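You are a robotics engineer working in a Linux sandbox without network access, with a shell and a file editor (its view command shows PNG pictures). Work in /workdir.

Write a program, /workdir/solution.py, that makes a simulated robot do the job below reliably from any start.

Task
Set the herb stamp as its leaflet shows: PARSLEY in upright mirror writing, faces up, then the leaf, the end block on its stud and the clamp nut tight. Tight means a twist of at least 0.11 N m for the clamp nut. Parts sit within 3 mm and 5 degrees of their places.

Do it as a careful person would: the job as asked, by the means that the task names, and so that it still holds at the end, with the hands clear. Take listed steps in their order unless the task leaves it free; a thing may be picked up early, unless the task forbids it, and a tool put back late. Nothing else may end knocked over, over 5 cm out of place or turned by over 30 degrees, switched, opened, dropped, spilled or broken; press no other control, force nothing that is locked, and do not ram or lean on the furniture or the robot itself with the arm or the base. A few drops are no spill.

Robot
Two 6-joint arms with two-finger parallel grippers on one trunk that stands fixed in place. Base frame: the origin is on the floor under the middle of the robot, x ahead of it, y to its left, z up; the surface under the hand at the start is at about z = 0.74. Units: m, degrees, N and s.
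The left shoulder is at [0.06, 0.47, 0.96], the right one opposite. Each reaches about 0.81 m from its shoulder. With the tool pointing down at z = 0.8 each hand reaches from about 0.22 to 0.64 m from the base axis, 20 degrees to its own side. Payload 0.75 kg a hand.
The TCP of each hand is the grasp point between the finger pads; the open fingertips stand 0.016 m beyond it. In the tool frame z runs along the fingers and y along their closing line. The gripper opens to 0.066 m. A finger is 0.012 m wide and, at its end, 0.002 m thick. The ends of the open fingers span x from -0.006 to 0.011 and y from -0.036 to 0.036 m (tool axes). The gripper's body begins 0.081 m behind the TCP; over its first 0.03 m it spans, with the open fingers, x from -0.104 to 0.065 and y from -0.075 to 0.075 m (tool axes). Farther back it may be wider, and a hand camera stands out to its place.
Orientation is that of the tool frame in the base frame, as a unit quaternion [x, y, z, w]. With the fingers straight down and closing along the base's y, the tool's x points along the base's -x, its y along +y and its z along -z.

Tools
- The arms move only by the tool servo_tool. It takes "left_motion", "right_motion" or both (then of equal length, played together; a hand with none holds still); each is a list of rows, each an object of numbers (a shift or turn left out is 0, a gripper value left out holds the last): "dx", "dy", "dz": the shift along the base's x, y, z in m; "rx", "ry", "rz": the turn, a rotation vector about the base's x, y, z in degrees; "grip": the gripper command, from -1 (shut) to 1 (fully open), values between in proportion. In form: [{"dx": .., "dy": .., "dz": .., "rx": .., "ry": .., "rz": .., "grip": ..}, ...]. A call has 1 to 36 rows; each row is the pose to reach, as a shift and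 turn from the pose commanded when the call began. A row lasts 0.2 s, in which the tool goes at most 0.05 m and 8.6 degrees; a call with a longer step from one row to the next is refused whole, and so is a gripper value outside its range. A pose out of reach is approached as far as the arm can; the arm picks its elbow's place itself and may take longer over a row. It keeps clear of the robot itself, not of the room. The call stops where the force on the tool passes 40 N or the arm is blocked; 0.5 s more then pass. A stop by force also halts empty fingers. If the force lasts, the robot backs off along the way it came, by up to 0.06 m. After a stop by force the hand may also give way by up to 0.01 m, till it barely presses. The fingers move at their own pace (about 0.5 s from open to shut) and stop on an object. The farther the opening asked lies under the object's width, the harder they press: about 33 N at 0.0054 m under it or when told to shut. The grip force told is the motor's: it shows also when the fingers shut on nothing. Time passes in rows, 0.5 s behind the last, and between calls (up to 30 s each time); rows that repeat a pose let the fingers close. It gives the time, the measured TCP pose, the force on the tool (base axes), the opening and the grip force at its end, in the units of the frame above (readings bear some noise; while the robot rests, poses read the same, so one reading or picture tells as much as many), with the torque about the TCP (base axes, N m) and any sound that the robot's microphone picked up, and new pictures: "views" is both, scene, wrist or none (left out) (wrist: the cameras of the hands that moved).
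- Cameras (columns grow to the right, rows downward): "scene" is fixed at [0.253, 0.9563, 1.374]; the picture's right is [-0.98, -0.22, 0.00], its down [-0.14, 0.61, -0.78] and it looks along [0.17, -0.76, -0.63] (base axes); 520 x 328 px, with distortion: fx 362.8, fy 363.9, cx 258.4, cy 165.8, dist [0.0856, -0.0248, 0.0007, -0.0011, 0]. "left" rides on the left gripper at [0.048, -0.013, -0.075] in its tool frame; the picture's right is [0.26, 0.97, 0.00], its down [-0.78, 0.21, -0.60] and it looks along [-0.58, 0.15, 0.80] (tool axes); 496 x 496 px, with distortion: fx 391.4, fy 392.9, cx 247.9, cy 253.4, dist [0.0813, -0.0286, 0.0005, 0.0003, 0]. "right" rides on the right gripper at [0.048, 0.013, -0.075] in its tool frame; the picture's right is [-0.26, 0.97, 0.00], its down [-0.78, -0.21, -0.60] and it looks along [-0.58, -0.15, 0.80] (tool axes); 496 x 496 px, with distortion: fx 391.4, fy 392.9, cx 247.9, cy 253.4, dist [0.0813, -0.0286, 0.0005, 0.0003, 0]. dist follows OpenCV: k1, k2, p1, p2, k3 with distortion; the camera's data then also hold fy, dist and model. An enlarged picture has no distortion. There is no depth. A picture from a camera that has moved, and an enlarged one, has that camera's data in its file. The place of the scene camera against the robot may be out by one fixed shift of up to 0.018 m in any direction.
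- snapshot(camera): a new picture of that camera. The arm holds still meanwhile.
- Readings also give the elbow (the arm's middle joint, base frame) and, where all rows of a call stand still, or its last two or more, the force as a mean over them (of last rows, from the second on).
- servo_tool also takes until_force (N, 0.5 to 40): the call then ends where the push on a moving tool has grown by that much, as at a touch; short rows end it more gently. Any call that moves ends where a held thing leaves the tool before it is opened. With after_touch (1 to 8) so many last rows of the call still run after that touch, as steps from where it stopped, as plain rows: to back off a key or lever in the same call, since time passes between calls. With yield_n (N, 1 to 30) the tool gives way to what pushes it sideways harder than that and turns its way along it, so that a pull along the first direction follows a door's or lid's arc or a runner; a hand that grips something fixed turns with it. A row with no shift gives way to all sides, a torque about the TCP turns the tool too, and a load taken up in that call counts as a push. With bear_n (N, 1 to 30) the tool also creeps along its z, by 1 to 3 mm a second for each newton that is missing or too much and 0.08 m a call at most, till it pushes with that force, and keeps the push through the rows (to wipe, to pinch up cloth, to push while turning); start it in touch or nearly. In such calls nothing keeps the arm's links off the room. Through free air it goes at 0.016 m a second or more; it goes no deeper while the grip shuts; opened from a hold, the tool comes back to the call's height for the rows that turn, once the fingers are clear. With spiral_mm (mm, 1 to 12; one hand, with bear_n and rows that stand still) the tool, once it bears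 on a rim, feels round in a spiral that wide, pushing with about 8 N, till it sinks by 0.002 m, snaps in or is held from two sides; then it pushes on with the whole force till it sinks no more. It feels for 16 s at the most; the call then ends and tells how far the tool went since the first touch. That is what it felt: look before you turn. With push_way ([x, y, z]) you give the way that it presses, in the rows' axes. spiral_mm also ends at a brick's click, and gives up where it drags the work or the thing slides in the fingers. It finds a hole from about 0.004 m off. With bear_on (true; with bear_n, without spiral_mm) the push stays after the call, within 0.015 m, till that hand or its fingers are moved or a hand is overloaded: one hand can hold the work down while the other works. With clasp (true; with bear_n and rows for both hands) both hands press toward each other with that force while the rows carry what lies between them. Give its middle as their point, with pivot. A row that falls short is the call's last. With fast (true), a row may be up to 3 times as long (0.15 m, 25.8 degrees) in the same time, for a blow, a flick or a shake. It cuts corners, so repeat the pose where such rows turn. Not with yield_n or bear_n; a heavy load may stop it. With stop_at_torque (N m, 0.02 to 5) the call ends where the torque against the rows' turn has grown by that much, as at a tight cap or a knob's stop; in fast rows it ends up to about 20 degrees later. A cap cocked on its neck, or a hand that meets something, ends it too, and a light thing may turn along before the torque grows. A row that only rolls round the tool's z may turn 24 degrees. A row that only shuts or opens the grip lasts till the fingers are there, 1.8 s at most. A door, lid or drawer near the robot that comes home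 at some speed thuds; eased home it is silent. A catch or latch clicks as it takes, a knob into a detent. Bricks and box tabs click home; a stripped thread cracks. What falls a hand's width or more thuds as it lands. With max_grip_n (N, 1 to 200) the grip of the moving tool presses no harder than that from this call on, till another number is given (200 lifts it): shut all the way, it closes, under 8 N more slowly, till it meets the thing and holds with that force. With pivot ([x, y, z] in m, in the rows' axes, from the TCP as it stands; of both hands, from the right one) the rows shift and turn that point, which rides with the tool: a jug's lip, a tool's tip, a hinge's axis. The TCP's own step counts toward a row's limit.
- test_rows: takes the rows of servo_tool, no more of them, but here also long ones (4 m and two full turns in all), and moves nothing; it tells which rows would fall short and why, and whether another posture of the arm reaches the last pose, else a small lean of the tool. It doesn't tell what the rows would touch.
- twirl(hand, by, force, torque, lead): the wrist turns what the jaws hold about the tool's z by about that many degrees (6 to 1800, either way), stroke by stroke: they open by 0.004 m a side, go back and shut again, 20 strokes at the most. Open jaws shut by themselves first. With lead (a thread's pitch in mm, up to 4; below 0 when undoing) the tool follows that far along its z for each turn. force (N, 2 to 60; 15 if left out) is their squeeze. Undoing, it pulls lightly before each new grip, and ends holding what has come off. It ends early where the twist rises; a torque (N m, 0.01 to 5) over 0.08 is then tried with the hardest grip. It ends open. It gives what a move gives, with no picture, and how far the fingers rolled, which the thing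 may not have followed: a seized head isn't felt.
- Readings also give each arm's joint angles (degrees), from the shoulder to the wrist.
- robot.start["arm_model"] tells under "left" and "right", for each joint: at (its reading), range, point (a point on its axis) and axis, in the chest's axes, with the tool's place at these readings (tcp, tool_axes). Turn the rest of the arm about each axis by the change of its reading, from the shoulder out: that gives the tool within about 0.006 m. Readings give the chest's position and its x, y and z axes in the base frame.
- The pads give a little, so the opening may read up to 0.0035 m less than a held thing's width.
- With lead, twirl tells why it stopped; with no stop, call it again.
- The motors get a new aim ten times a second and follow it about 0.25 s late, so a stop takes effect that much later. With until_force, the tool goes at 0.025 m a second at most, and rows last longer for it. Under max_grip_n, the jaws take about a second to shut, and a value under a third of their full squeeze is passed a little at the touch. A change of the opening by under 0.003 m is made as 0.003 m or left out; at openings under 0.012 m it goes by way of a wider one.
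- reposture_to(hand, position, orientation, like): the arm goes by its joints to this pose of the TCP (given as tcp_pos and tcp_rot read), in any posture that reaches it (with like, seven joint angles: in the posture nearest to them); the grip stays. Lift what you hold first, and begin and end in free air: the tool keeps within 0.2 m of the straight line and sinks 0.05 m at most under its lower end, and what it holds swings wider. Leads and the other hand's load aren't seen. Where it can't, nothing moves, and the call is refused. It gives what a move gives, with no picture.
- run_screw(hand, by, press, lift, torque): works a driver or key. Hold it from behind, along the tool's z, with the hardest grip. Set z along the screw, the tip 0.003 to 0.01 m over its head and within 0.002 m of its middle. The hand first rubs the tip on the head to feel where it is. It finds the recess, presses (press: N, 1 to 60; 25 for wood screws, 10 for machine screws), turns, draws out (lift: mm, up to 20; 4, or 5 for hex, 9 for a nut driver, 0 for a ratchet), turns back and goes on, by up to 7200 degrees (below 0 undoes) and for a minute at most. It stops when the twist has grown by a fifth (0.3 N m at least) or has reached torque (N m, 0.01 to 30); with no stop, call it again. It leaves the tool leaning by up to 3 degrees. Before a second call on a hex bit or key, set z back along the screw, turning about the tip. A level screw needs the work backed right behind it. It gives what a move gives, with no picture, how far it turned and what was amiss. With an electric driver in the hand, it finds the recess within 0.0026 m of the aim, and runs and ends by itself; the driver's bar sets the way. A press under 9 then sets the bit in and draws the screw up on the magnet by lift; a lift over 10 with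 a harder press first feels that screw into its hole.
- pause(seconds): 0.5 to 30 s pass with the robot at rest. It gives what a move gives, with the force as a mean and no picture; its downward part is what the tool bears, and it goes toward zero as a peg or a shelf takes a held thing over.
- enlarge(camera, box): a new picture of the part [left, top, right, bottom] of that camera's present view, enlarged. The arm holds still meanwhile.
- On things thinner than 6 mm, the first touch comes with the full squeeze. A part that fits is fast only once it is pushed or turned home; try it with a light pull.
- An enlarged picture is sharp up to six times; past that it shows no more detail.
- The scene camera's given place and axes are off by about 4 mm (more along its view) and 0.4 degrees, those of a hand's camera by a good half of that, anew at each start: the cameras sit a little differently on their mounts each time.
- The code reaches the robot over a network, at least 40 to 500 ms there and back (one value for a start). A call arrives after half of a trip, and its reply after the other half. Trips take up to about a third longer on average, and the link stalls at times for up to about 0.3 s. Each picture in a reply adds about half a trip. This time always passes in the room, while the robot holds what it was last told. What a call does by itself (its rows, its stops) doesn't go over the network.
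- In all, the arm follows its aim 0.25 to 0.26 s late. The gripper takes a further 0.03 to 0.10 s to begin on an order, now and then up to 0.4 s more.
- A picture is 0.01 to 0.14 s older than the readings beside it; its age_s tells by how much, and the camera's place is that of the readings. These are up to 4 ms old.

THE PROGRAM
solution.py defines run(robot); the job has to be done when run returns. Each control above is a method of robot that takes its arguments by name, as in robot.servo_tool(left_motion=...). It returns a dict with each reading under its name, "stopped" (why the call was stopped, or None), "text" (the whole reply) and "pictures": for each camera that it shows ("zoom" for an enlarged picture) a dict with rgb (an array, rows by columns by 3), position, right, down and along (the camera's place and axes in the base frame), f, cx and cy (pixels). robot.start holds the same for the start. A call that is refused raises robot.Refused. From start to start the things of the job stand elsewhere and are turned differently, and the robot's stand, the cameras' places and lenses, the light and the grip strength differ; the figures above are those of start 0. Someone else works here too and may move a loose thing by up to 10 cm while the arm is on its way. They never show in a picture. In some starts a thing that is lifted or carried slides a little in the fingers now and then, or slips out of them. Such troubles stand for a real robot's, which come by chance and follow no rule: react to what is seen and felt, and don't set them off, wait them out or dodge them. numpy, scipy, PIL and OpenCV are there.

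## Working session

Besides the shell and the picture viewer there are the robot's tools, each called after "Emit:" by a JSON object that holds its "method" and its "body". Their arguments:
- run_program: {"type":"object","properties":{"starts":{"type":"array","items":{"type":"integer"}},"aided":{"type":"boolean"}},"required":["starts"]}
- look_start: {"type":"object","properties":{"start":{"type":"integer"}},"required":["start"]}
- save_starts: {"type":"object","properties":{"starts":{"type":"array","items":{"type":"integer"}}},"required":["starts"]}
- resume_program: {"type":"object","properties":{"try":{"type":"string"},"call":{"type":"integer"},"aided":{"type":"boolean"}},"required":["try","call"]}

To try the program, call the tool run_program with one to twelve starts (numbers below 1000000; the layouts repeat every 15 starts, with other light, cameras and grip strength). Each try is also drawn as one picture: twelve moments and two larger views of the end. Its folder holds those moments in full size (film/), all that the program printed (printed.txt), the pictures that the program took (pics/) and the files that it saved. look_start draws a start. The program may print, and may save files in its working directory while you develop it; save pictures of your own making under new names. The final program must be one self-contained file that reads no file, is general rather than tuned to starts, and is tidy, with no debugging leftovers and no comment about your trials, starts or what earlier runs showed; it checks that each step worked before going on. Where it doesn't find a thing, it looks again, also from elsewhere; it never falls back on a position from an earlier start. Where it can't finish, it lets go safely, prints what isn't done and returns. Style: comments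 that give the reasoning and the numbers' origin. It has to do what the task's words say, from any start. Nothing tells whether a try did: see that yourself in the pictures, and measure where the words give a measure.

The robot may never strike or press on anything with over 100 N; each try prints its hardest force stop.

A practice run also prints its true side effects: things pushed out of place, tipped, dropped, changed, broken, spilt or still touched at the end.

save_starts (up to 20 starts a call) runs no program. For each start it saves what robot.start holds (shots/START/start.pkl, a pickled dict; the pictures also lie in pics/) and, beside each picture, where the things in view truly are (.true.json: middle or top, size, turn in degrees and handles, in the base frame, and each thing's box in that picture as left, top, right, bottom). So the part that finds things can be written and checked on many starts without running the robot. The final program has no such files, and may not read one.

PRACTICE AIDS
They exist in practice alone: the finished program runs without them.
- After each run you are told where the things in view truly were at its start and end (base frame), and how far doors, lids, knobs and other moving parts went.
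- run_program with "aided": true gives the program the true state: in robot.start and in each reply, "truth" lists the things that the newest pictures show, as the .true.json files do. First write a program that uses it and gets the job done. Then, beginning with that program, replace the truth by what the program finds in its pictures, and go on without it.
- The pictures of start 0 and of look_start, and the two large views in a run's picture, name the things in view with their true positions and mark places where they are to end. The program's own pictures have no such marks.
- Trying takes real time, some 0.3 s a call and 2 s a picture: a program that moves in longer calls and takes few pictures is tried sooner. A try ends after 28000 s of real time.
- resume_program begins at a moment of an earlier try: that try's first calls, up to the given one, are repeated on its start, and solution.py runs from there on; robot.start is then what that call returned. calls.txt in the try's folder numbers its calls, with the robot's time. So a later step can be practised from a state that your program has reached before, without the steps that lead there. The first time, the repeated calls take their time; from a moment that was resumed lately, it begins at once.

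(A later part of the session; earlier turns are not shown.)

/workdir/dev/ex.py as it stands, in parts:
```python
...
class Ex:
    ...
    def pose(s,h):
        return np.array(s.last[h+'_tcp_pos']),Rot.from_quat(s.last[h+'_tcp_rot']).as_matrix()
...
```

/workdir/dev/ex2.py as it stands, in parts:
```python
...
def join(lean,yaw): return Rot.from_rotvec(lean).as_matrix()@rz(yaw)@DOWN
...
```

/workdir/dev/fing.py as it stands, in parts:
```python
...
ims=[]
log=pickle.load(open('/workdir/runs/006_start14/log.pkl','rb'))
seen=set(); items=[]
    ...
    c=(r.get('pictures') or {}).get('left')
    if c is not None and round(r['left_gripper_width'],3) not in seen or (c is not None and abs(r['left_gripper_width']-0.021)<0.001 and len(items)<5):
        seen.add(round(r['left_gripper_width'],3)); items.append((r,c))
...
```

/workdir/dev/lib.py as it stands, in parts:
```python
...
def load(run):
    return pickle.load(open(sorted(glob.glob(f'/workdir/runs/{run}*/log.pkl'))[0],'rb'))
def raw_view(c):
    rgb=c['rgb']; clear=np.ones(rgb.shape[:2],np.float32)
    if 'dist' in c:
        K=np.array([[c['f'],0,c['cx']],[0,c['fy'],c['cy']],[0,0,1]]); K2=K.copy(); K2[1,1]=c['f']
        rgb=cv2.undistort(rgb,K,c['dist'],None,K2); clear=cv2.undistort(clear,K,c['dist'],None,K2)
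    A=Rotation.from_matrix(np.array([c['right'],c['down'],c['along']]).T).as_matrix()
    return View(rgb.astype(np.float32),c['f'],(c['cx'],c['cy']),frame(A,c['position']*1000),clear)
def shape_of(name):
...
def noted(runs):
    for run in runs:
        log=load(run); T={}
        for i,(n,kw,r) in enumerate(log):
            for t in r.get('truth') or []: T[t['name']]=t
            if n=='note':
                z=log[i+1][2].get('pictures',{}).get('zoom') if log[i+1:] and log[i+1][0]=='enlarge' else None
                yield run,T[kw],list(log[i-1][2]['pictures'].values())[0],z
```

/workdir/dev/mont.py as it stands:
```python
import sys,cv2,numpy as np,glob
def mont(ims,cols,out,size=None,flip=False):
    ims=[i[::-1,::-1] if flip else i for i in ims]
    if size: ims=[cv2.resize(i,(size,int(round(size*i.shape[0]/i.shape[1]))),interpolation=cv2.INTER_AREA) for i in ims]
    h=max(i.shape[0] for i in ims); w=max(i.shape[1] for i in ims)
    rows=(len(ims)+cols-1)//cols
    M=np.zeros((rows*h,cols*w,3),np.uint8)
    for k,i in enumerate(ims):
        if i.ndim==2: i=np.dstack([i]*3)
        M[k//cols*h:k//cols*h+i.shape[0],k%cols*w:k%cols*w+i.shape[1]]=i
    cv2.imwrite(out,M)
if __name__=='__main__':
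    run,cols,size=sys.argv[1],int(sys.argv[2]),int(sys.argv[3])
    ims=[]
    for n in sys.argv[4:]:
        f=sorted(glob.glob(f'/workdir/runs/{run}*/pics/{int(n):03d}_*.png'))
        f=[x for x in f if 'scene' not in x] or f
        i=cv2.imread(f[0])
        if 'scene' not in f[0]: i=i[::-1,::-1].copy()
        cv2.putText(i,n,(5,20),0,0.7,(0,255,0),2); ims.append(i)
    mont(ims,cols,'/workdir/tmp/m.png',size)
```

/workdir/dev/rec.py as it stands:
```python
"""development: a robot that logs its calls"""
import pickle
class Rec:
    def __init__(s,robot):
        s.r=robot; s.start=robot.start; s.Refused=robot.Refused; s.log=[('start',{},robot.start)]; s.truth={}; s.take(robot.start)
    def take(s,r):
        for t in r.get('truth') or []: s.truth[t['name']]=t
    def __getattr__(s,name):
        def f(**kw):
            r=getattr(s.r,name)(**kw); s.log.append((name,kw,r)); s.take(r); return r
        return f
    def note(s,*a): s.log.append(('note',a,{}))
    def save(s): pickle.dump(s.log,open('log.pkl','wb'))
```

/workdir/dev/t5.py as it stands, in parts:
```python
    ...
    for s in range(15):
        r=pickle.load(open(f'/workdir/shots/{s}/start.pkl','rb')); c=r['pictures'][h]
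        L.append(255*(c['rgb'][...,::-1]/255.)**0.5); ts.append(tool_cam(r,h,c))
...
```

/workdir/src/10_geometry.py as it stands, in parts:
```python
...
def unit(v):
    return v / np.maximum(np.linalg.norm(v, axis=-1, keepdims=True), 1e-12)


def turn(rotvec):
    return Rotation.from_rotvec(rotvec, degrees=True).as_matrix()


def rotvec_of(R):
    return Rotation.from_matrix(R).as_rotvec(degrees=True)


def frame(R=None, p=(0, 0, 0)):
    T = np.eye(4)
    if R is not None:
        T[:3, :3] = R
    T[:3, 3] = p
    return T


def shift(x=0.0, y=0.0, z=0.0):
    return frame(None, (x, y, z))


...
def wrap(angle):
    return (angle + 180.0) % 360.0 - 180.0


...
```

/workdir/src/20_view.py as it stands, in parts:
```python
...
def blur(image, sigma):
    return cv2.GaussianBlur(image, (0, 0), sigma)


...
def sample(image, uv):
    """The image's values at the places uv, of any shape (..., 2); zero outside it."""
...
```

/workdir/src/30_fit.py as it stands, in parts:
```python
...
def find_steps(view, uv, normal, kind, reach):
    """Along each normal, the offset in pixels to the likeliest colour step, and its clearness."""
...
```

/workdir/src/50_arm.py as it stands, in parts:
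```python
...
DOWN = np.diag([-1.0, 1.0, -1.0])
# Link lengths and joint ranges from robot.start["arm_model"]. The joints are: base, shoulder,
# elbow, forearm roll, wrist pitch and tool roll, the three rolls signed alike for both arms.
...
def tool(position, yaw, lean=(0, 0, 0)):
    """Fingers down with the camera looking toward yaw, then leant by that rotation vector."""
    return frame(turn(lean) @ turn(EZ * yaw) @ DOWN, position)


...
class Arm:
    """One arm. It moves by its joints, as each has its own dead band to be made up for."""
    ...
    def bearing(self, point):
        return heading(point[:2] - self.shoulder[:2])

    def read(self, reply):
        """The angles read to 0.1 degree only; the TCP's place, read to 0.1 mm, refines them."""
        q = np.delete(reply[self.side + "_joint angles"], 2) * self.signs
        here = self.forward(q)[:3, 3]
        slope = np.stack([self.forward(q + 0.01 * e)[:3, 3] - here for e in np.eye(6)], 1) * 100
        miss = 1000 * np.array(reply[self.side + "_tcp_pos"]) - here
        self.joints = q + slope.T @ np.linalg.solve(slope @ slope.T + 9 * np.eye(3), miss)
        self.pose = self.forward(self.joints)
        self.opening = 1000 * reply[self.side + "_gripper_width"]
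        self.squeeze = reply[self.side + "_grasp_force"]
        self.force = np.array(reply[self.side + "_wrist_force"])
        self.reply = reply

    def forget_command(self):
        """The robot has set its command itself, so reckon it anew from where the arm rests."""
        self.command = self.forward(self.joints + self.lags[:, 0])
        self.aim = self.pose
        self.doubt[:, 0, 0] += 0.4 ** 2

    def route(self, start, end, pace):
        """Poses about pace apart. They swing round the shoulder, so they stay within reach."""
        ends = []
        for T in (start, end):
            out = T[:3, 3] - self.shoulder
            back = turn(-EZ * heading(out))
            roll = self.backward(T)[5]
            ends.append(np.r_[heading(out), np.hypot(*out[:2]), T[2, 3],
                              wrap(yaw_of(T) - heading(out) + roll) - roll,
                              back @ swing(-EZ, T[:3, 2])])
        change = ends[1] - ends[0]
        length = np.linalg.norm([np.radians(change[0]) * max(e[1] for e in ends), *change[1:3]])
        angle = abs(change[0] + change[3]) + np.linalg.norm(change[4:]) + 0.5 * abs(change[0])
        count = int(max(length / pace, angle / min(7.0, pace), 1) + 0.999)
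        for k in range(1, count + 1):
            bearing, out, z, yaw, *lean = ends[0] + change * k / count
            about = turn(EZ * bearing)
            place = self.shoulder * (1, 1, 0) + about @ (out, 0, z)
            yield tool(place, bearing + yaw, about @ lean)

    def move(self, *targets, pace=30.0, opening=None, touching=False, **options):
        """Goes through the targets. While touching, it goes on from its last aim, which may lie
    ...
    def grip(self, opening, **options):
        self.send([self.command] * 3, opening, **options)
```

View /workdir/tmp/m.png

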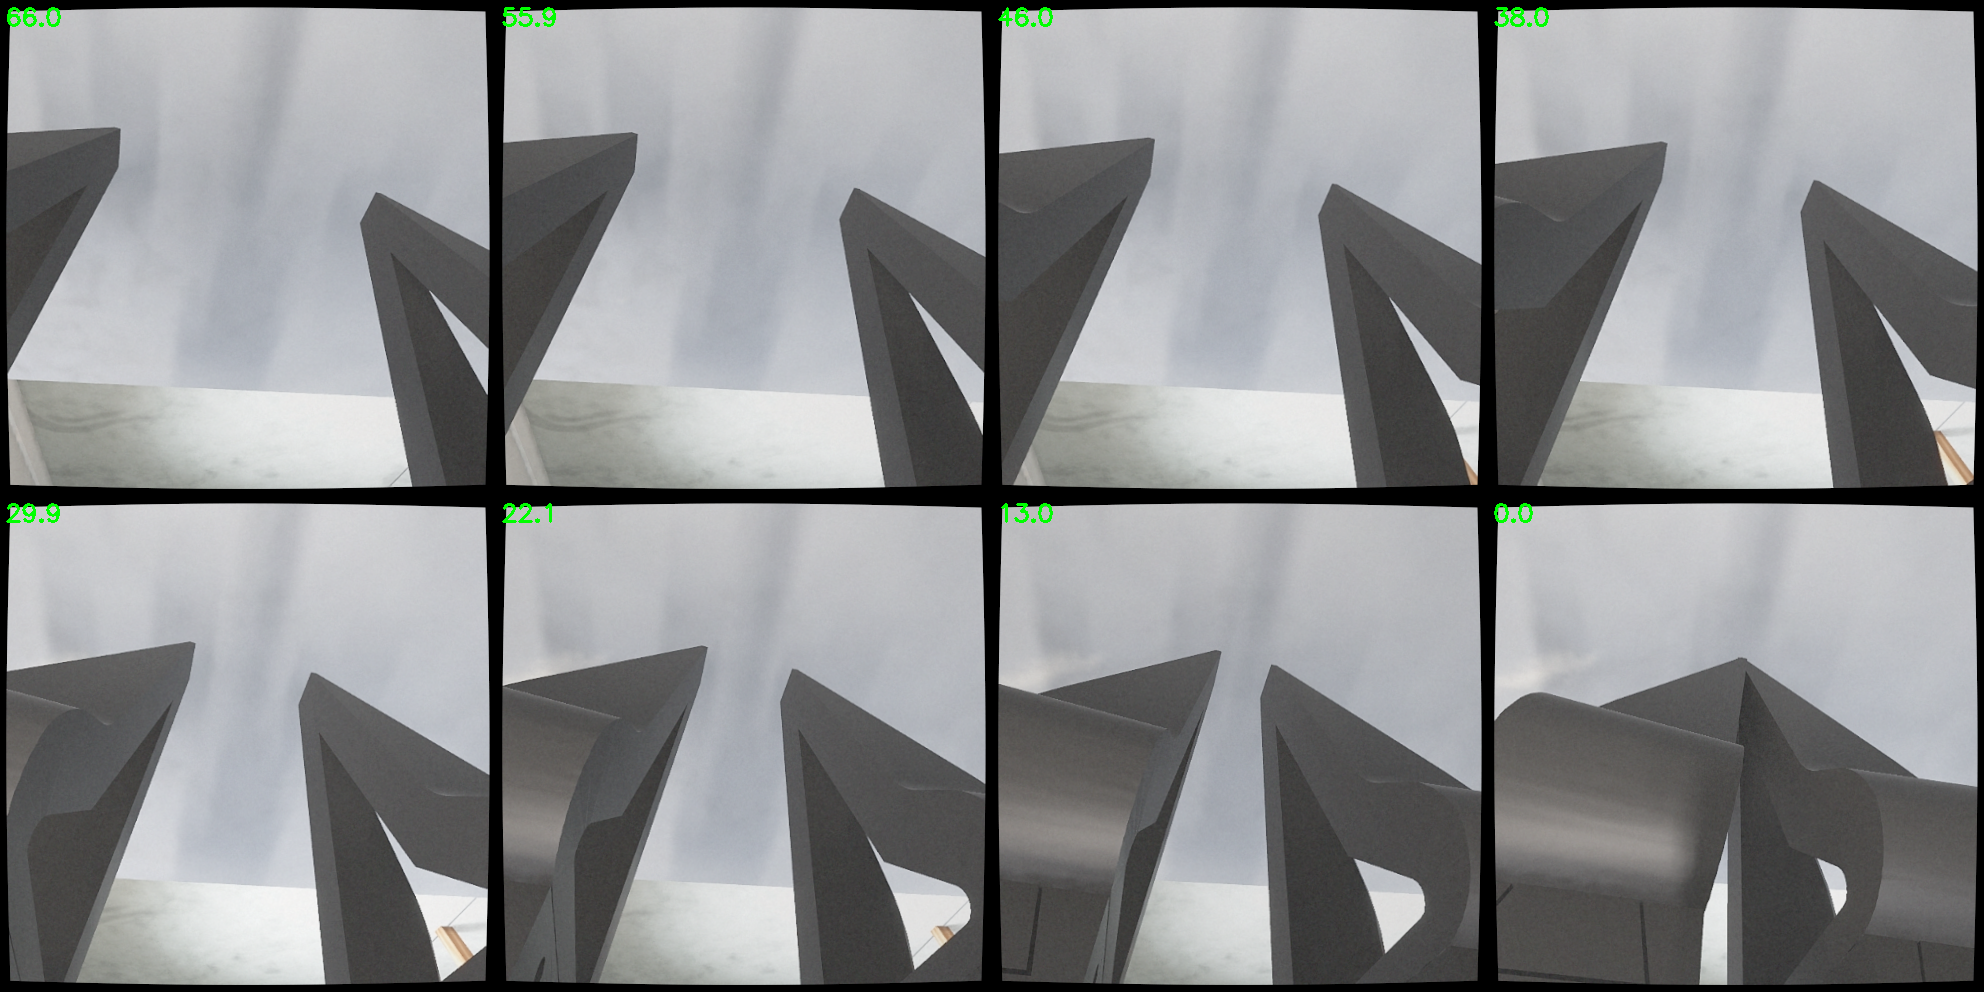

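```bash
cd /workdir/dev; cat > cal2.py <<'E'
from lib import *
MR={'left':Rotation.from_matrix([[0.2565,-0.7754,-0.577],[0.9666,0.2058,0.153],[0.0002,-0.597,0.8023]]).as_matrix()}
MR['right']=np.diag([1,-1,1])@MR['left']@np.diag([-1,1,1])
MT={'left':np.array([48,-12.5,-75.1]),'right':np.array([48,12.5,-75.1])}
def segs(x,w):
    N=np.array([x[0],w/2+x[1],x[2]]); F=np.array([x[3],w/2+x[4],x[5]]); O=np.array([x[10],w/2+x[11],x[2]])
    dn=np.array([x[6],x[7],-1]); df=np.array([x[8],x[9],-1])
    out=[]
    for s in (1,-1):
        m=np.array([1,s,1])
        out+=[((N+(F-N)*0.15)*m,(N+(F-N)*0.85)*m),((O+dn*3)*m,(O+dn*25)*m),((F+df*2)*m,(F+df*35)*m)]
    return out
def proj(h,tt,P):
    C=(P-MT[h]-tt)@MR[h]; return 391.4*C[:,:2]/C[:,2:]+(247.9,253.4)
S=np.linspace(0,1,10)[:,None]
# hand-read points (undistorted px) in start 0
W=[66,55.9,46,38,29.9,22.1]
NA=[(120,128),(141,133),(162,139),(179,143),(195,147),(211,151)]; FA=[(118,167),(138,171),(158,176),(174,179),(189,182),(204,186)]
NB=[(376,193),(358,188),(340,184),(326,181),(312,177),(297,173)]; FB=[(360,223),(344,219),(326,215),(313,212),(299,209),(285,206)]
EA=[(8,133),(8,142),(8,153),(8,163),(8,175),(8,187)]; EB=[(489,251),(489,258),(489,266),(489,272),(489,279),(489,288)]
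GA=[(8,371),(8,434),(10,485),(45,485),(79,485),(110,485)]; GB=[(412,487),(389,487),(365,487),(346,487),(326,487),(306,487)]
def res(x):
    R=[]
    for i,w in enumerate(W):
        sg=segs(x,w)
        for s,N,F,E,G,k in ((1,NB,FB,EB,GB,0),(-1,NA,FA,EA,GA,3)):
            R+=list(proj('left',0,np.array([[x[0],s*(w/2+x[1]),x[2]]]))[0]-N[i])+list(proj('left',0,np.array([[x[3],s*(w/2+x[4]),x[5]]]))[0]-F[i])
            for (a,b),P in ((sg[k+1],E[i]),(sg[k+2],G[i])):
                u=proj('left',0,np.array([a,b])); d=unit(u[1]-u[0]); R.append((P-u[0])@[d[1],-d[0]])
    return np.r_[R,(x[10]-x[0])*5,(x[11]-x[1]-1)*5]
x=least_squares(res,np.array([10,0,15,0,0,15,0.3,0.4,-0.15,0,10,1.0])).x; print(x.round(2),np.abs(res(x)).max())
items=[]
def add(key,h,r):
    v=raw_view(r['pictures'][h]); items.append((key,h,v,r[h+'_gripper_width']*1000))
for s in range(15):
    r=pickle.load(open(f'/workdir/shots/{s}/start.pkl','rb'))
    for h in ('left','right'): add((s,h),h,r)
for run,s in (('006_start14',14),('011_start0',0)):
  for n,kw,r in load(run):
    if 'left' in (r.get('pictures') or {}) and (0.03 if s else 0.02)<r['left_gripper_width']<0.06: add((s,'left'),'left',r)
keys=sorted({i[0] for i in items}); t=np.zeros((len(keys),3))
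def score(v,h,w,tt):
    g=blur(np.log(v.rgb.mean(2)+10),1.5); sc=[]
    for d in tt:
        tot=0
        for k,(a,b) in enumerate(segs(x,w)):
            uv=proj(h,d,a+(b-a)*S); dd=unit(uv[-1]-uv[0]); n=np.array([dd[1],-dd[0]])
            tot+=abs(np.tanh(3*(sample(g,uv+2*n)-sample(g,uv-2*n))*(sample(v.clear,uv)>0.99)).sum())
        sc.append(tot)
    return np.array(sc)
G=np.array(list(itertools.product(np.arange(-6,6.1,1),np.arange(-6,6.1,1),(-3,0,3))))@MR['left'].T
for key,h,v,w in items[:30]:
    GG=G if h=='left' else G*(1,-1,1); t[keys.index(key)]=GG[np.argmax(score(v,h,w,GG))]
for reach in (6,4,3,3):
    obs=[]
    for key,h,v,w in items:
        k=keys.index(key); o=[]
        for a,b in segs(x,w):
            uv=proj(h,t[k],a+(b-a)*S); d=unit(uv[-1]-uv[0]); n=np.tile([d[1],-d[0]],(10,1))
            off,cl=find_steps(v,uv,n,np.zeros(10),reach); o.append((uv+off[:,None]*n,n[0],cl*(sample(v.clear,uv)>0.99)))
        obs.append(o)
    def res(z):
        xx,tt=z[:12],z[12:].reshape(-1,3); R=[]
        for (key,h,v,w),o in zip(items,obs):
            for (a,b),(q,n,cl) in zip(segs(xx,w),o):
                R.append(((proj(h,tt[keys.index(key)],a+(b-a)*S)-q)@n)*cl)
        return np.r_[np.concatenate(R),tt.ravel()/3,(xx[10]-xx[0])*5]
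    sol=least_squares(res,np.r_[x,t.ravel()],loss='soft_l1',max_nfev=8); x,t=sol.x[:12],sol.x[12:].reshape(-1,3)
    print(reach,x.round(2),np.sqrt(np.mean(sol.fun**2)).round(2),np.median(np.abs(sol.fun)).round(2))
print(t.std(0).round(2),np.abs(t).max(0).round(2),t.mean(0))
ims=[]
for key,h,v,w in [items[0],items[3],items[8],items[13],items[-1],items[-3]]:
    im=v.rgb[...,::-1].astype(np.uint8).copy()
    for a,b in segs(x,w):
        for uv in proj(h,t[keys.index(key)],a+(b-a)*S): cv2.circle(im,tuple(np.round(uv).astype(int).tolist()),1,(0,255,0),-1)
    ims.append(im)
mont(ims,3,'/workdir/tmp/m.png')
for k,tt in zip(keys,t):
    r=pickle.load(open(f'/workdir/shots/{k[0]}/start.pkl','rb')); h=k[1]; A=np.array(r['arm_model'][h]['tool_axes']).T; c=r['pictures'][h]
    print(k,tt.round(2),(A.T@(c['position']-r[h+'_tcp_pos'])*1000-MT[h]).round(2),rotvec_of(A.T@np.array([c['right'],c['down'],c['along']]).T@MR[h].T).round(2),c['f'],c['cx'])
E
python3 cal2.py
```

```text
[ 8.22  0.98 20.5  -1.66  0.7  19.85  0.19  0.45 -0.35  0.1   8.33  2.01] 9.838080719032652
6 [ 9.21  0.07 17.99 -0.73 -0.05 17.78  0.21  0.39 -0.35  0.1   9.12  1.9 ] 0.56 0.18
4 [ 9.09  0.13 16.59 -0.76 -0.04 16.22  0.21  0.4  -0.35  0.1   9.09  1.77] 0.38 0.16
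3 [ 9.1   0.12 16.56 -0.74 -0.05 16.19  0.21  0.4  -0.35  0.1   9.1   1.75] 0.34 0.15
3 [ 9.11  0.13 16.55 -0.73 -0.05 16.18  0.21  0.4  -0.35  0.1   9.11  1.72] 0.33 0.15
[2.3  1.4  2.28] [7.24 2.68 4.95] [ 0.09947924  0.43004685 -0.02506566]
(0, 'left') [-0.38  0.59 -1.15] [ 0.2   2.09 -0.2 ] [0.05 0.04 0.04] 391.4 247.9
(0, 'right') [-0.37 -1.13  0.41] [ 0.27 -0.01 -0.12] [ 0.07  0.02 -0.  ] 391.4 247.9
(1, 'left') [0.1  0.94 1.47] [ 0.48  0.92 -0.12] [ 0.02 -0.   -0.02] 391.4 247.9
(1, 'right') [-4.38 -1.4   1.97] [-0.15 -0.01  0.13] [ 0.04 -0.01 -0.07] 391.4 247.9
(2, 'left') [-1.8  -2.1   1.71] [ 1.16 -0.82 -0.34] [ 0.06 -0.02 -0.05] 391.4 247.9
(2, 'right') [ 0.08 -0.11  1.87] [-0.4  -0.29  0.18] [ 0.06  0.01 -0.09] 391.4 247.9
(3, 'left') [ 1.22 -1.76 -3.04] [ 0.87  0.84 -0.15] [-0.01 -0.03 -0.01] 391.4 247.9
(3, 'right') [ 1.71  1.77 -3.24] [ 0.2  -0.36  0.15] [-0.01 -0.03 -0.09] 391.4 247.9
(4, 'left') [1.78 1.5  1.87] [ 0.09 -1.71 -0.27] [-0.04  0.08 -0.01] 391.4 247.9
(4, 'right') [-2.15  0.89  3.05] [-0.96  0.05 -0.01] [-0.03  0.06 -0.06] 391.4 247.9
(5, 'left') [-0.58  1.12  0.27] [-0.17 -1.55 -0.22] [-0.12  0.   -0.03] 391.4 247.9
(5, 'right') [ 7.24  0.37 -3.31] [-0.56  0.05  0.11] [-0.12  0.01 -0.09] 391.4 247.9
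(6, 'left') [-4.03  2.12  4.2 ] [ 0.43  1.43 -0.23] [-0.04  0.    0.03] 391.4 247.9
(6, 'right') [1.91 1.18 0.43] [ 0.14 -0.16 -0.13] [-0.03 -0.02 -0.02] 391.4 247.9
(7, 'left') [ 1.61 -1.09 -1.66] [ 1.37  1.17 -0.32] [ 0.03 -0.01  0.  ] 391.4 247.9
(7, 'right') [0.25 1.18 0.83] [ 0.12 -0.21  0.2 ] [ 0.04 -0.02 -0.08] 391.4 247.9
(8, 'left') [-1.35  0.82  0.58] [-1.63 -0.29 -0.11] [-0.07  0.08  0.03] 391.4 247.9
(8, 'right') [-0.3  -1.05 -2.88] [-0.    0.65  0.51] [-0.04  0.06 -0.02] 391.4 247.9
(9, 'left') [-2.37 -0.38  1.54] [-0.42  1.84 -0.03] [ 0.03 -0.02 -0.08] 391.4 247.9
(9, 'right') [-2.34 -2.62  1.49] [0.19 0.24 0.28] [ 0.03 -0.04 -0.13] 391.4 247.9
(10, 'left') [ 1.46  2.15 -1.23] [ 1.03  1.01 -0.09] [ 0.02  0.03 -0.08] 391.4 247.9
(10, 'right') [-0.15 -1.1  -0.94] [-0.06 -0.2   0.02] [ 0.03  0.04 -0.12] 391.4 247.9
(11, 'left') [-0.76  0.16  1.51] [ 1.58  0.2  -0.27] [0.05 0.09 0.02] 391.4 247.9
(11, 'right') [ 4.86  2.48 -3.78] [-0.01 -0.44 -0.09] [ 0.06  0.07 -0.03] 391.4 247.9
(12, 'left') [-1.07  2.04 -0.91] [ 0.86  1.51 -0.4 ] [-0.02  0.04  0.03] 391.4 247.9
(12, 'right') [-1.31  1.55  0.51] [ 0.12 -0.01  0.09] [-0.02  0.04 -0.03] 391.4 247.9
(13, 'left') [0.82 0.18 4.95] [-1.71 -0.33 -0.08] [ 0.01 -0.02 -0.05] 391.4 247.9
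(13, 'right') [ 2.27  1.18 -3.37] [-0.36  0.62 -0.05] [ 0.01 -0.01 -0.1 ] 391.4 247.9
(14, 'left') [ 0.1   0.74 -2.64] [-0.85  1.67 -0.24] [-0.01  0.05 -0.05] 391.4 247.9
(14, 'right') [ 0.9   2.68 -1.25] [0.04 0.57 0.08] [-0.    0.05 -0.1 ] 391.4 247.9
```

View /workdir/tmp/m.png

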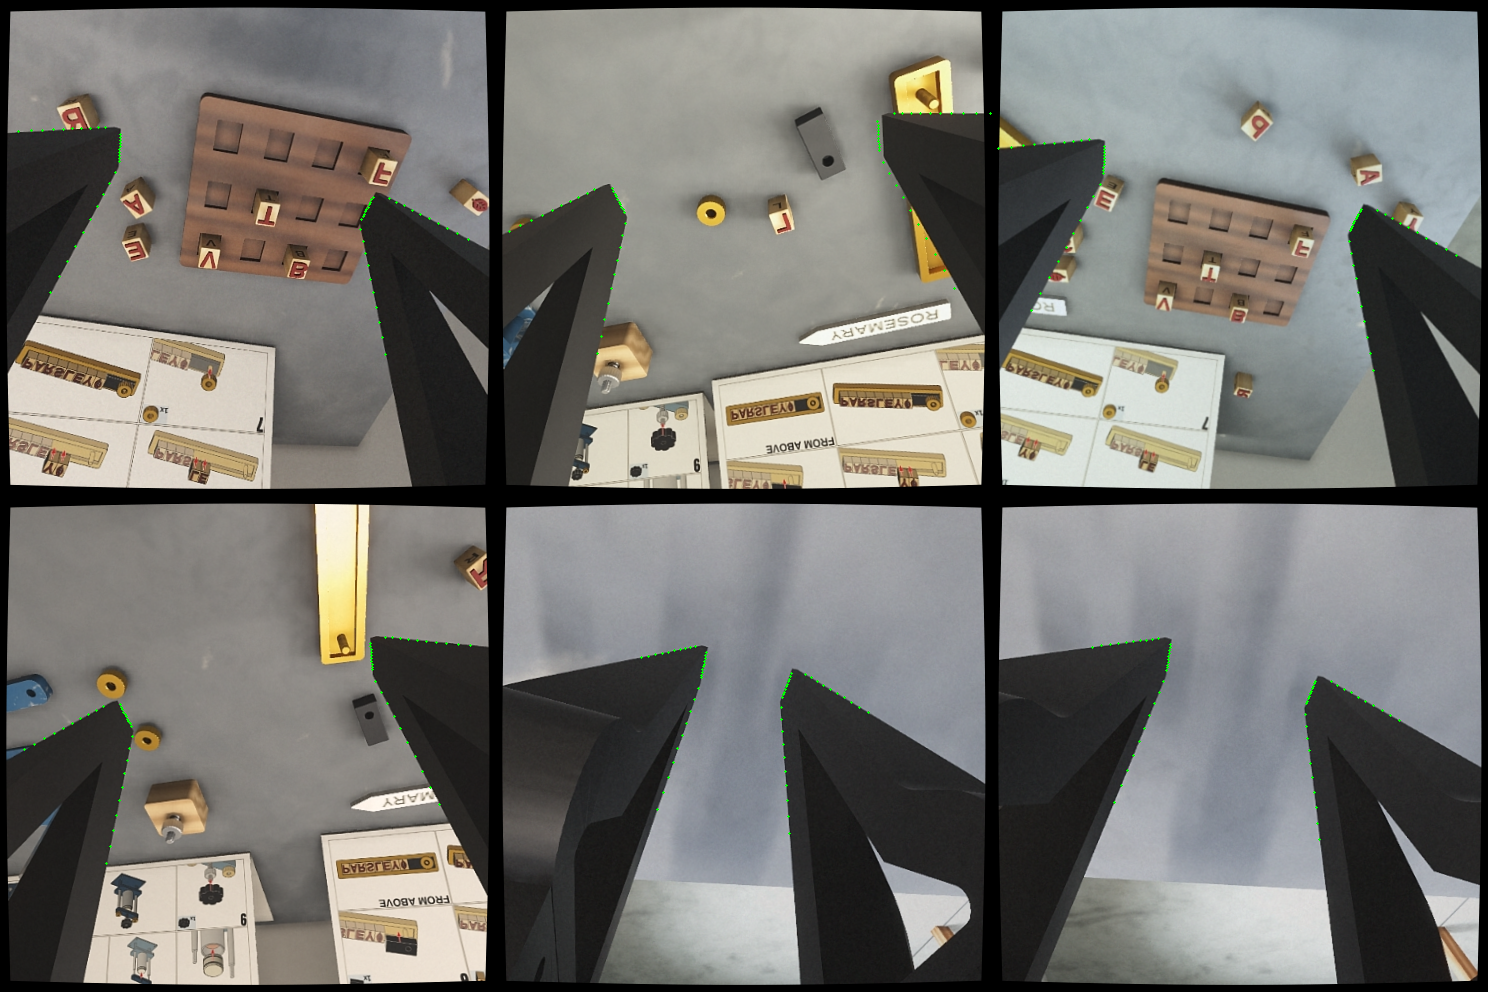

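```bash
cd /workdir
python3 - <<'E'
import json,glob,numpy as np,pickle
for s in range(15):
    T={}
    for f in glob.glob(f'shots/{s}/pics/*.true.json'):
        for t in json.load(open(f))['things']: T[t['name']]=t
    out=[]
    for n,k in [('letter %s block'%c,c.upper()) for c in 'parsley']+[('leaf block','lf'),('end block','EB'),('clamp nut','N'),('stamp holder','H')]:
        if n not in T: out.append(k+' ?'); continue
        c=np.array(T[n]['centre'][:2])*1000
        l,r=np.hypot(*(c-[60,470])),np.hypot(*(c-[60,-470]))
        out.append('%s %d'%(k,l)+('/%d'%r if l>570 else '')+('(%d,%d,%d)'%(*c,T[n]['yaw']) if k=='H' else ''))
    print(s,' | '.join(out))
E
```

```text
0 P 628/895 | A 513 | R 470 | S 601/790 | L 544 | E 556 | Y 532 | lf 466 | EB 512 | N 658/623 | H 392(312,169,-68)
1 P 498 | A 406 | R 415 | S 477 | L 697/571 | E 624/787 | Y 611/1025 | lf 586/750 | EB 630/565 | N 736/520 | H 605/671(491,45,6)
2 P 405 | A 817/633 | R 703/803 | S 451 | L 697/898 | E 471 | Y 743/486 | lf 717/633 | EB 509 | N 879/463 | H 630/527(396,-64,-164)
3 P 651/729 | A 698/830 | R 659/1033 | S 627/789 | L 349 | E 713/1123 | Y 399 | lf 397 | EB 497 | N 584/817 | H 593/536(373,-34,15)
4 P 461 | A 407 | R 728/962 | S 685/657 | L 792/642 | E 616/644 | Y 415 | lf 725/685 | EB 817/568 | N 869/435 | H 697/497(421,-127,54)
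5 P 518 | A 654/960 | R 376 | S 436 | L 609/812 | E 305 | Y 409 | lf 581/637 | EB 378 | N 741/542 | H 676/673(545,-2,-95)
6 P 497 | A 433 | R 534 | S 592/691 | L 482 | E 623/947 | Y 337 | lf 426 | EB 685/652 | N 654/718 | H 591/522(358,-41,176)
7 P 795/618 | A 768/566 | R 800/484 | S 512 | L 671/552 | E 670/424 | Y 675/470 | lf 646/899 | EB 921/381 | N 864/409 | H 911/535(564,-290,82)
8 P 577/820 | A 472 | R 323 | S 541 | L 440 | E 412 | Y 522 | lf 654/1100 | EB 699/585 | N 584/620 | H 550(327,-11,83)
9 P 671/936 | A 698/828 | R 502 | S 501 | L 431 | E 724/731 | Y 646/985 | lf 801/555 | EB 723/621 | N 876/474 | H 600/536(379,-39,149)
10 P 583/724 | A 570/660 | R 639/927 | S 639/1013 | L 659/887 | E 665/743 | Y 536 | lf 560 | EB 350 | N 515 | H 692/583(488,-74,-111)
11 P 416 | A 721/1067 | R 690/898 | S 492 | L 416 | E 405 | Y 654/856 | lf 412 | EB 611/587 | N 749/695 | H 598/717(517,83,9)
12 P 425 | A 630/597 | R 450 | S 594/632 | L 590/776 | E 646/926 | Y 667/779 | lf 509 | EB 588/491 | N 557 | H 697/654(545,-31,-92)
13 P 692/825 | A 731/1106 | R 597/1078 | S 653/710 | L 435 | E 725/1155 | Y 504 | lf 474 | EB 625/833 | N 562 | H 718/571(496,-101,-26)
14 P 624/896 | A 609/1116 | R 293 | S 313 | L 656/714 | E 378 | Y 644/795 | lf 580/582 | EB 592/647 | N 661/546 | H 451(385,156,12)
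```

```bash
cd /workdir; python3 - <<'E'
s=open('src/50_arm.py').read()
s=s.replace('''        for k in range(1, count + 1):
            bearing, out, z, yaw, *lean = ends[0] + change * k / count
''','''        # The last step is split, as the soft arm overshoots when it is stopped abruptly.
        for k in [*range(1, count), *([count - 0.4, count - 0.1] if length > 12 else []), count]:
            bearing, out, z, yaw, *lean = ends[0] + change * k / count
''')
open('src/50_arm.py','w').write(s)
E
cat > solution.py <<'E'
import sys; sys.path.insert(0,'/workdir/dev')
from lib import *
from rec import Rec
np.set_printoptions(suppress=True,linewidth=200,precision=2)
def run(robot):
    robot=Rec(robot)
    try: work(robot)
    finally: robot.save()
def work(robot):
    L,R=Arm(robot,'left'),Arm(robot,'right')
    def tr(n): t=robot.truth[n]; return np.array(t['centre'])*1000,t['yaw']
    def show(a,tag,n): print(tag,a.pose[:3,3],'F',a.force,a.reply[a.side+'_torque'],'w %.1f %.1f'%(a.opening,a.squeeze),tr(n),robot.truth[n]['tilt'])
    L.move(tool((330,400,950),0))
    c,y=tr('stamp holder'); y=R.bearing(c)+(y-R.bearing(c)+90)%180-90; dy=y-tr('stamp holder')[1]
    R.move(tool((*c[:2],860),y),opening=60,views='wrist'); R.move(tool((*c[:2],759),y),pace=12,views='wrist'); show(R,'at holder','stamp holder')
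    R.grip(0); R.grip(0,views='wrist'); show(R,'gripped','stamp holder')
    R.move(tool((*c[:2],830),y),pace=10,views='wrist'); show(R,'lifted','stamp holder')
    R.move(tool((260,60,830),-90+dy),pace=20,views='wrist'); show(R,'carried','stamp holder')
    R.move(tool((260,60,757),-90+dy),pace=8,views='wrist'); show(R,'down','stamp holder')
    R.grip(60); R.move(tool((260,60,860),-90+dy),views='wrist'); show(R,'left','stamp holder')
    R.move(tool((300,-400,950),0))
    for n,z in (('end block',760),('clamp nut',758)):
        c,y=tr(n)
        if n=='clamp nut': y=0
        L.move(tool((*c[:2],850),y),opening=46,views='wrist'); L.move(tool((*c[:2],z),y),pace=12,views='wrist'); show(L,'at',n)
        L.grip(0); L.grip(0,views='wrist'); show(L,'gripped',n)
        L.move(tool((*c[:2],830),y),pace=10,views='wrist'); show(L,'lifted',n)
        h,hy=tr('stamp holder'); stud=h+turn(EZ*hy)@(-83,0,0); goal=stud+(turn(EZ*hy)@(12,0,0) if n=='end block' else 0); goal[2]=775+3+(8 if n=='end block' else 6)
        L.move(tool((*goal[:2],830),hy),views='wrist')
        for k in range(5):
            c,y=tr(n); d=goal-c
            if k==0: d[2]+=8
            L.move(frame(turn(EZ*wrap(hy-y)*(n=='end block'))@L.pose[:3,:3],L.pose[:3,3]+d),pace=8,views='wrist'); show(L,'servo',n); print('   ',goal-tr(n)[0])
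        r=robot.servo_tool(left_motion=[{}]*3,bear_n=5,spiral_mm=4,views='wrist'); L.read(r); L.forget_command(); print(r['text']); show(L,'spiral',n)
        if n=='end block':
            L.move(shift(z=751+4-tr(n)[0][2]-1)@L.pose,pace=4,views='wrist'); show(L,'pushed',n)
            L.grip(40); L.move(shift(z=70)@L.pose,views='wrist'); show(L,'left',n)
    for k in range(3):
        r=robot.twirl(hand='left',by=720,force=20,torque=0.2,lead=1.25); L.read(r); L.forget_command(); print(r['text'][:600])
        robot.snapshot(camera='left'); show(L,'twirled',n); print(tr('stamp holder'),robot.truth[n])
    L.move(shift(z=70)@L.pose,views='wrist'); show(L,'left',n)
E
```

```text
(no output)
```

Emit:
{"method": "run_program", "body": {"starts": [10], "aided": true}}

```text
start 10: the program ran to its end; ended at 300 s after 47 calls; force stops 0; side effects: none; picture: runs/012_start10/film.png
truly, at the start (base frame, m): stamp holder middle [0.488, -0.074, 0.758], turned -111.0 degrees; letter e block middle [0.583, 0.059, 0.755], turned -146.0 degrees; letter s block middle [0.684, 0.329, 0.755], turned 134.0 degrees; letter a block middle [0.455, 0.059, 0.755], turned -130.0 degrees; letter p block middle [0.51, 0.098, 0.755], turned 87.0 degrees; leaf block middle [0.62, 0.437, 0.755], turned 81.0 degrees; letter y block middle [0.344, 0.015, 0.755], turned -140.0 degrees; letter r block middle [0.657, 0.24, 0.755], turned -44.0 degrees; letter l block middle [0.656, 0.188, 0.751], turned -85.0 degrees; end block middle [0.348, 0.27, 0.748], turned -163.0 degrees; clamp nut middle [0.396, 0.079, 0.746], turned -176.0 degrees; letter f block middle [0.487, 0.313, 0.763], turned -90.0 degrees; letter t block middle [0.539, 0.229, 0.763], turned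 -90.0 degrees; letter board middle [0.539, 0.25, 0.746], turned -90.0 degrees; letter b block middle [0.591, 0.271, 0.763], turned -90.0 degrees; letter v block middle [0.591, 0.187, 0.763], turned -90.0 degrees
truly, at the end (base frame, m): stamp holder middle [0.297, 0.031, 0.758], turned -97.0 degrees; letter e block middle [0.583, 0.059, 0.755], turned -146.0 degrees; letter s block middle [0.684, 0.329, 0.755], turned 134.0 degrees; letter a block middle [0.447, 0.078, 0.755], turned -170.0 degrees; letter p block middle [0.51, 0.098, 0.755], turned 87.0 degrees; leaf block middle [0.62, 0.437, 0.755], turned 81.0 degrees; letter y block middle [0.254, 0.073, 0.755], turned -145.0 degrees; letter r block middle [0.657, 0.24, 0.755], turned -44.0 degrees; letter l block middle [0.656, 0.188, 0.751], turned -85.0 degrees; end block middle [0.306, 0.1, 0.756], turned -97.0 degrees; clamp nut middle [0.307, 0.113, 0.772], turned 77.0 degrees; bridge bar middle [0.439, -0.455, 0.746], turned -87.0 degrees; thumb nut middle [0.444, -0.32, 0.747], turned -90.0 degrees; letter t block middle [0.539, 0.229, 0.763], turned -90.0 degrees; letter f block middle [0.487, 0.313, 0.763], turned -90.0 degrees; letter board middle [0.539, 0.25, 0.746], turned -90.0 degrees
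.3, -1.3, 45.7, -32.6]
left_elbow: [0.1701, 0.3071, 1.1942]
right_tcp_pos: [0.3191, -0.403, 0.9557]
right_tcp_rot: [0.0, 1.0, 0.008, 0.005]
right_wrist_force: [0.1, -0.6, 0.0]
right_mean force: [-0.17, -0.23, 0.06]
right_torque: [0.0, -0.01, -0.04]
right_gripper_width: 0.0598
right_grasp_force: 0.1
right_jo
twirled [289.72 135.27 782.38] F [-0.1  0.9 -0.5] [0.01, 0.01, 0.04] w 38.6 0.1 (array([287., 136., 775.]), -39.0) 0
(array([286.,  53., 758.]), -91.0) {'name': 'clamp nut', 'centre': [0.287, 0.136, 0.775], 'size': [0.026, 0.026, 0.012], 'yaw': -39.0, 'tilt': 0, 'foot_top_z': [0.769, 0.782]}
time_s: 250.6
left_tcp_pos: [0.2929, 0.1313, 0.7779]
left_tcp_rot: [0.989, 0.15, 0.007, 0.001]
left_wrist_force: [0.0, 0.3, -0.4]
left_mean force: [0.39, -1.08, -0.6]
left_torque: [-0.03, 0.04, -0.04]
left_gripper_width: 0.0384
left_grasp_force: 0.1
left_joint angles: [55.8, 29.5, 0.0, 106.2, -1.0, 43.8, -106.4]
left_elbow: [0.1718, 0.3049, 1.1921]
right_tcp_pos: [0.3191, -0.403, 0.9557]
right_tcp_rot: [0.0, 1.0, 0.008, 0.005]
right_wrist_force: [-0.1, 0.3, 0.6]
right_mean force: [-0.03, 0.15, 0.06]
right_torque: [0.03, 0.02, -0.04]
right_gripper_width: 0.0598
right_grasp_force: 0.1
right_join
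twirled [292.97 131.24 777.75] F [ 0.   0.3 -0.4] [-0.03, 0.04, -0.04] w 38.4 0.1 (array([291., 131., 773.]), 12.0) 0
(array([288.,  48., 758.]), -92.0) {'name': 'clamp nut', 'centre': [0.291, 0.131, 0.773], 'size': [0.026, 0.026, 0.012], 'yaw': 12.0, 'tilt': 0, 'foot_top_z': [0.767, 0.779]}
time_s: 296.5
left_tcp_pos: [0.2937, 0.1251, 0.7765]
left_tcp_rot: [0.331, 0.944, 0.007, 0.008]
left_wrist_force: [-0.3, -0.2, 1.9]
left_mean force: [-0.91, 0.75, 3.28]
left_torque: [0.01, 0.01, 0.02]
left_gripper_width: 0.0
left_grasp_force: 24.8
left_joint angles: [56.4, 30.5, 0.0, 104.4, -1.5, 44.8, 18.8]
left_elbow: [0.173, 0.2999, 1.1881]
right_tcp_pos: [0.3191, -0.403, 0.9557]
right_tcp_rot: [0.0, 1.0, 0.008, 0.005]
right_wrist_force: [0.6, 0.2, 0.4]
right_mean force: [0.12, 0.02, -0.03]
right_torque: [0.0, 0.0, 0.01]
right_gripper_width: 0.0598
right_grasp_force: 0.0
right_joint angles:
twirled [293.76 125.   776.43] F [-0.3 -0.2  1.9] [0.01, 0.01, 0.02] w 0.0 24.8 (array([307., 113., 772.]), 77.0) 0
(array([297.,  31., 758.]), -97.0) {'name': 'clamp nut', 'centre': [0.307, 0.113, 0.772], 'size': [0.026, 0.026, 0.012], 'yaw': 77.0, 'tilt': 0, 'foot_top_z': [0.766, 0.778]}
left [293.3  124.25 846.85] F [-0.8 -0.5 -1.1] [0.0, 0.02, 0.03] w 0.0 25.4 (array([307., 113., 772.]), 77.0) 0
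```

```bash
cd /workdir; grep -v -E '^(left|right)_|^chest|^time_s' runs/012_start10/printed.txt | cut -c1-260; python3 - <<'E'
import pickle
log=pickle.load(open('runs/012_start10/log.pkl','rb'))
for n,kw,r in log:
    if n=='twirl': print({k:v for k,v in r.items() if k not in('text','truth','pictures') and not k.startswith(('right','chest'))})
E
```

```text
at holder [485.79 -74.15 758.17] F [-3.6 -3.6  0. ] [0.01, -0.01, 0.01] w 60.0 0.0 (array([488., -74., 758.]), -111.0) 0
gripped [487.27 -74.87 758.62] F [0.2 0.7 0.9] [-0.23, -0.03, -0.09] w 37.9 31.8 (array([486., -74., 758.]), -111.0) 0
lifted [476.11 -84.57 773.8 ] F [ 11.5  12.  -13.2] [-0.02, -0.05, -0.03] w 37.9 31.7 (array([475., -84., 773.]), -111.0) 4
carried [353.31  -3.11 759.51] F [-4.9 -2.9 -1.5] [0.1, -0.07, 0.02] w 37.9 31.8 (array([351.,  -3., 759.]), -100.0) 4
down [292.37  45.05 758.16] F [ 4.4 -3.2  1.6] [-0.02, -0.01, 0.09] w 37.9 32.2 (array([290.,  47., 758.]), -93.0) 0
left [258.04  56.38 856.27] F [-0.3  0.3 -1.1] [-0.02, 0.01, 0.01] w 59.8 0.0 (array([290.,  47., 758.]), -93.0) 0
at [346.27 272.04 760.47] F [-0.3  1.1 -0.7] [-0.03, -0.05, -0.05] w 46.1 0.0 (array([348., 270., 748.]), -163.0) 0
gripped [346.92 272.36 760.59] F [0.7 0.1 0.4] [0.03, 0.03, -0.01] w 21.0 31.4 (array([347., 273., 748.]), -157.0) 0
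lifted [349.39 268.84 830.81] F [ 0.5 -0.8 -1.1] [-0.04, -0.04, 0.01] w 21.0 32.1 (array([348., 268., 819.]), -157.0) 1
servo [296.58 116.09 803.38] F [-0.6  0.5  0.3] [-0.03, -0.03, 0.01] w 21.0 31.3 (array([295., 117., 793.]), -93.0) 4
    [-1.28  0.9  -7.  ]
servo [294.74 118.03 795.59] F [-1.4  1.1 -0.1] [-0.03, -0.05, 0.03] w 21.0 32.5 (array([293., 119., 785.]), -92.0) 5
    [ 0.72 -1.1   1.  ]
servo [295.01 117.08 795.94] F [-1.3  0.5 -0.2] [-0.03, -0.02, 0.07] w 21.0 32.2 (array([293., 118., 785.]), -93.0) 5
    [ 0.72 -0.1   1.  ]
servo [295.6  116.2  797.07] F [ 1.  -0.3 -0.2] [-0.01, -0.04, 0.0] w 21.0 32.3 (array([293., 117., 787.]), -93.0) 5
    [ 0.72  0.9  -1.  ]
servo [295.88 115.9  796.67] F [-1.  -0.5 -0.1] [0.02, 0.04, -0.01] w 21.0 32.1 (array([294., 117., 786.]), -93.0) 5
    [-0.28  0.9   0.  ]
left joints allow a turn about the tool's z of: [130.0, -210.0]
the left tool went since the first touch: [-0.002, 0.0033, -0.0241]
stops so far: 1
stopped in row 3 (left hand): it sank and bears again, or is held from two sides; the commanded pose is now the measured one
spiral [294.55 117.27 769.88] F [ 0.2 -0.3  3.3] [0.1, -0.02, 0.03] w 21.0 32.4 (array([294., 118., 759.]), -92.0) 4
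pushed [294.76 117.19 769.89] F [-1.9  3.7 10. ] [0.14, -0.11, 0.08] w 21.0 32.4 (array([294., 118., 759.]), -92.0) 4
left [292.08 116.27 834.27] F [-1.1  1.5 -0.3] [-0.07, 0.0, -0.02] w 39.8 0.0 (array([294., 118., 756.]), -92.0) 0
at [321.17 159.34 757.88] F [-0.6  1.3  1. ] [-0.01, 0.01, 0.01] w 45.9 0.0 (array([321., 160., 746.]), 60.0) 0
gripped [321.64 158.78 758.7 ] F [0.4 0.7 0.8] [-0.07, -0.05, 0.06] w 24.6 31.6 (array([321., 160., 747.]), 59.0) 1
lifted [320.2  159.67 829.01] F [ 1.   0.  -0.1] [0.04, -0.03, -0.03] w 24.6 32.3 (array([318., 160., 817.]), 58.0) 1
servo [295.52 128.09 806.48] F [ 0.2  0.4 -0.3] [-0.01, -0.03, 0.0] w 24.2 32.4 (array([293., 128., 794.]), -40.0) 4
    [ -1.1    1.95 -10.  ]
servo [294.34 130.03 795.73] F [-0.2  0.3 -0.7] [-0.03, 0.01, 0.02] w 24.2 31.8 (array([292., 130., 783.]), -40.0) 4
    [-0.1  -0.05  1.  ]
servo [293.63 130.97 796.19] F [-0.7  1.6 -0.6] [-0.02, 0.0, -0.01] w 24.2 32.3 (array([292., 131., 783.]), -40.0) 4
    [-0.1  -1.05  1.  ]
servo [294.55 129.46 797.46] F [-0.1  0.2 -1.3] [0.0, -0.01, 0.01] w 24.2 32.4 (array([293., 130., 785.]), -40.0) 4
    [-1.1  -0.05 -1.  ]
servo [293.7  130.61 796.54] F [-0.1  0.1 -0.9] [0.04, 0.02, 0.06] w 24.2 31.7 (array([292., 131., 784.]), -40.0) 4
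    [-0.1  -1.05  0.  ]
left joints allow a turn about the tool's z of: [140.0, -210.0]
the left tool went since the first touch: [-0.0036, 0.0037, -0.0033]
stops so far: 1
spiral [290.82 131.9  790.35] F [-0.5 -1.1  6.1] [-0.12, -0.16, 0.01] w 24.2 31.9 (array([290., 133., 778.]), -40.0) 0
twirled [289.72 135.27 782.38] F [-0.1  0.9 -0.5] [0.01, 0.01, 0.04] w 38.6 0.1 (array([287., 136., 775.]), -39.0) 0
(array([286.,  53., 758.]), -91.0) {'name': 'clamp nut', 'centre': [0.287, 0.136, 0.775], 'size': [0.026, 0.026, 0.012], 'yaw': -39.0, 'tilt': 0, 'foot_top_z': [0.769, 0.782]}
twirled [292.97 131.24 777.75] F [ 0.   0.3 -0.4] [-0.03, 0.04, -0.04] w 38.4 0.1 (array([291., 131., 773.]), 12.0) 0
(array([288.,  48., 758.]), -92.0) {'name': 'clamp nut', 'centre': [0.291, 0.131, 0.773], 'size': [0.026, 0.026, 0.012], 'yaw': 12.0, 'tilt': 0, 'foot_top_z': [0.767, 0.779]}
twirled [293.76 125.   776.43] F [-0.3 -0.2  1.9] [0.01, 0.01, 0.02] w 0.0 24.8 (array([307., 113., 772.]), 77.0) 0
(array([297.,  31., 758.]), -97.0) {'name': 'clamp nut', 'centre': [0.307, 0.113, 0.772], 'size': [0.026, 0.026, 0.012], 'yaw': 77.0, 'tilt': 0, 'foot_top_z': [0.766, 0.778]}
left [293.3  124.25 846.85] F [-0.8 -0.5 -1.1] [0.0, 0.02, 0.03] w 0.0 25.4 (array([307., 113., 772.]), 77.0) 0
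{'stopped': None, 'time_s': 188.1, 'left_tcp_pos': [0.2897, 0.1353, 0.7824], 'left_tcp_rot': [0.703, 0.711, 0.009, -0.004], 'left_wrist_force': [-0.1, 0.9, -0.5], 'left_mean force': [-0.44, 0.27, -0.91], 'left_torque': [0.01, 0.01, 0.04], 'left_gripper_width': 0.0386, 'left_grasp_force': 0.1, 'left_joint angles': [56.0, 28.7, 0.0, 106.3, -1.3, 45.7, -32.6], 'left_elbow': [0.1701, 0.3071, 1.1942], 'stops so far': 1, 'fingers rolled': 720.0, 'strokes': 6}
{'stopped': None, 'time_s': 250.6, 'left_tcp_pos': [0.2929, 0.1313, 0.7779], 'left_tcp_rot': [0.989, 0.15, 0.007, 0.001], 'left_wrist_force': [0.0, 0.3, -0.4], 'left_mean force': [0.39, -1.08, -0.6], 'left_torque': [-0.03, 0.04, -0.04], 'left_gripper_width': 0.0384, 'left_grasp_force': 0.1, 'left_joint angles': [55.8, 29.5, 0.0, 106.2, -1.0, 43.8, -106.4], 'left_elbow': [0.1718, 0.3049, 1.1921], 'stops so far': 1, 'fingers rolled': 654.0, 'strokes': 8}
{'stopped': 'the grip shut on nothing', 'time_s': 296.5, 'left_tcp_pos': [0.2937, 0.1251, 0.7765], 'left_tcp_rot': [0.331, 0.944, 0.007, 0.008], 'left_wrist_force': [-0.3, -0.2, 1.9], 'left_mean force': [-0.91, 0.75, 3.28], 'left_torque': [0.01, 0.01, 0.02], 'left_gripper_width': 0.0, 'left_grasp_force': 24.8, 'left_joint angles': [56.4, 30.5, 0.0, 104.4, -1.5, 44.8, 18.8], 'left_elbow': [0.173, 0.2999, 1.1881], 'stops so far': 1, 'fingers rolled': 276.0, 'strokes': 3}
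```

View /workdir/runs/012_start10/film.png

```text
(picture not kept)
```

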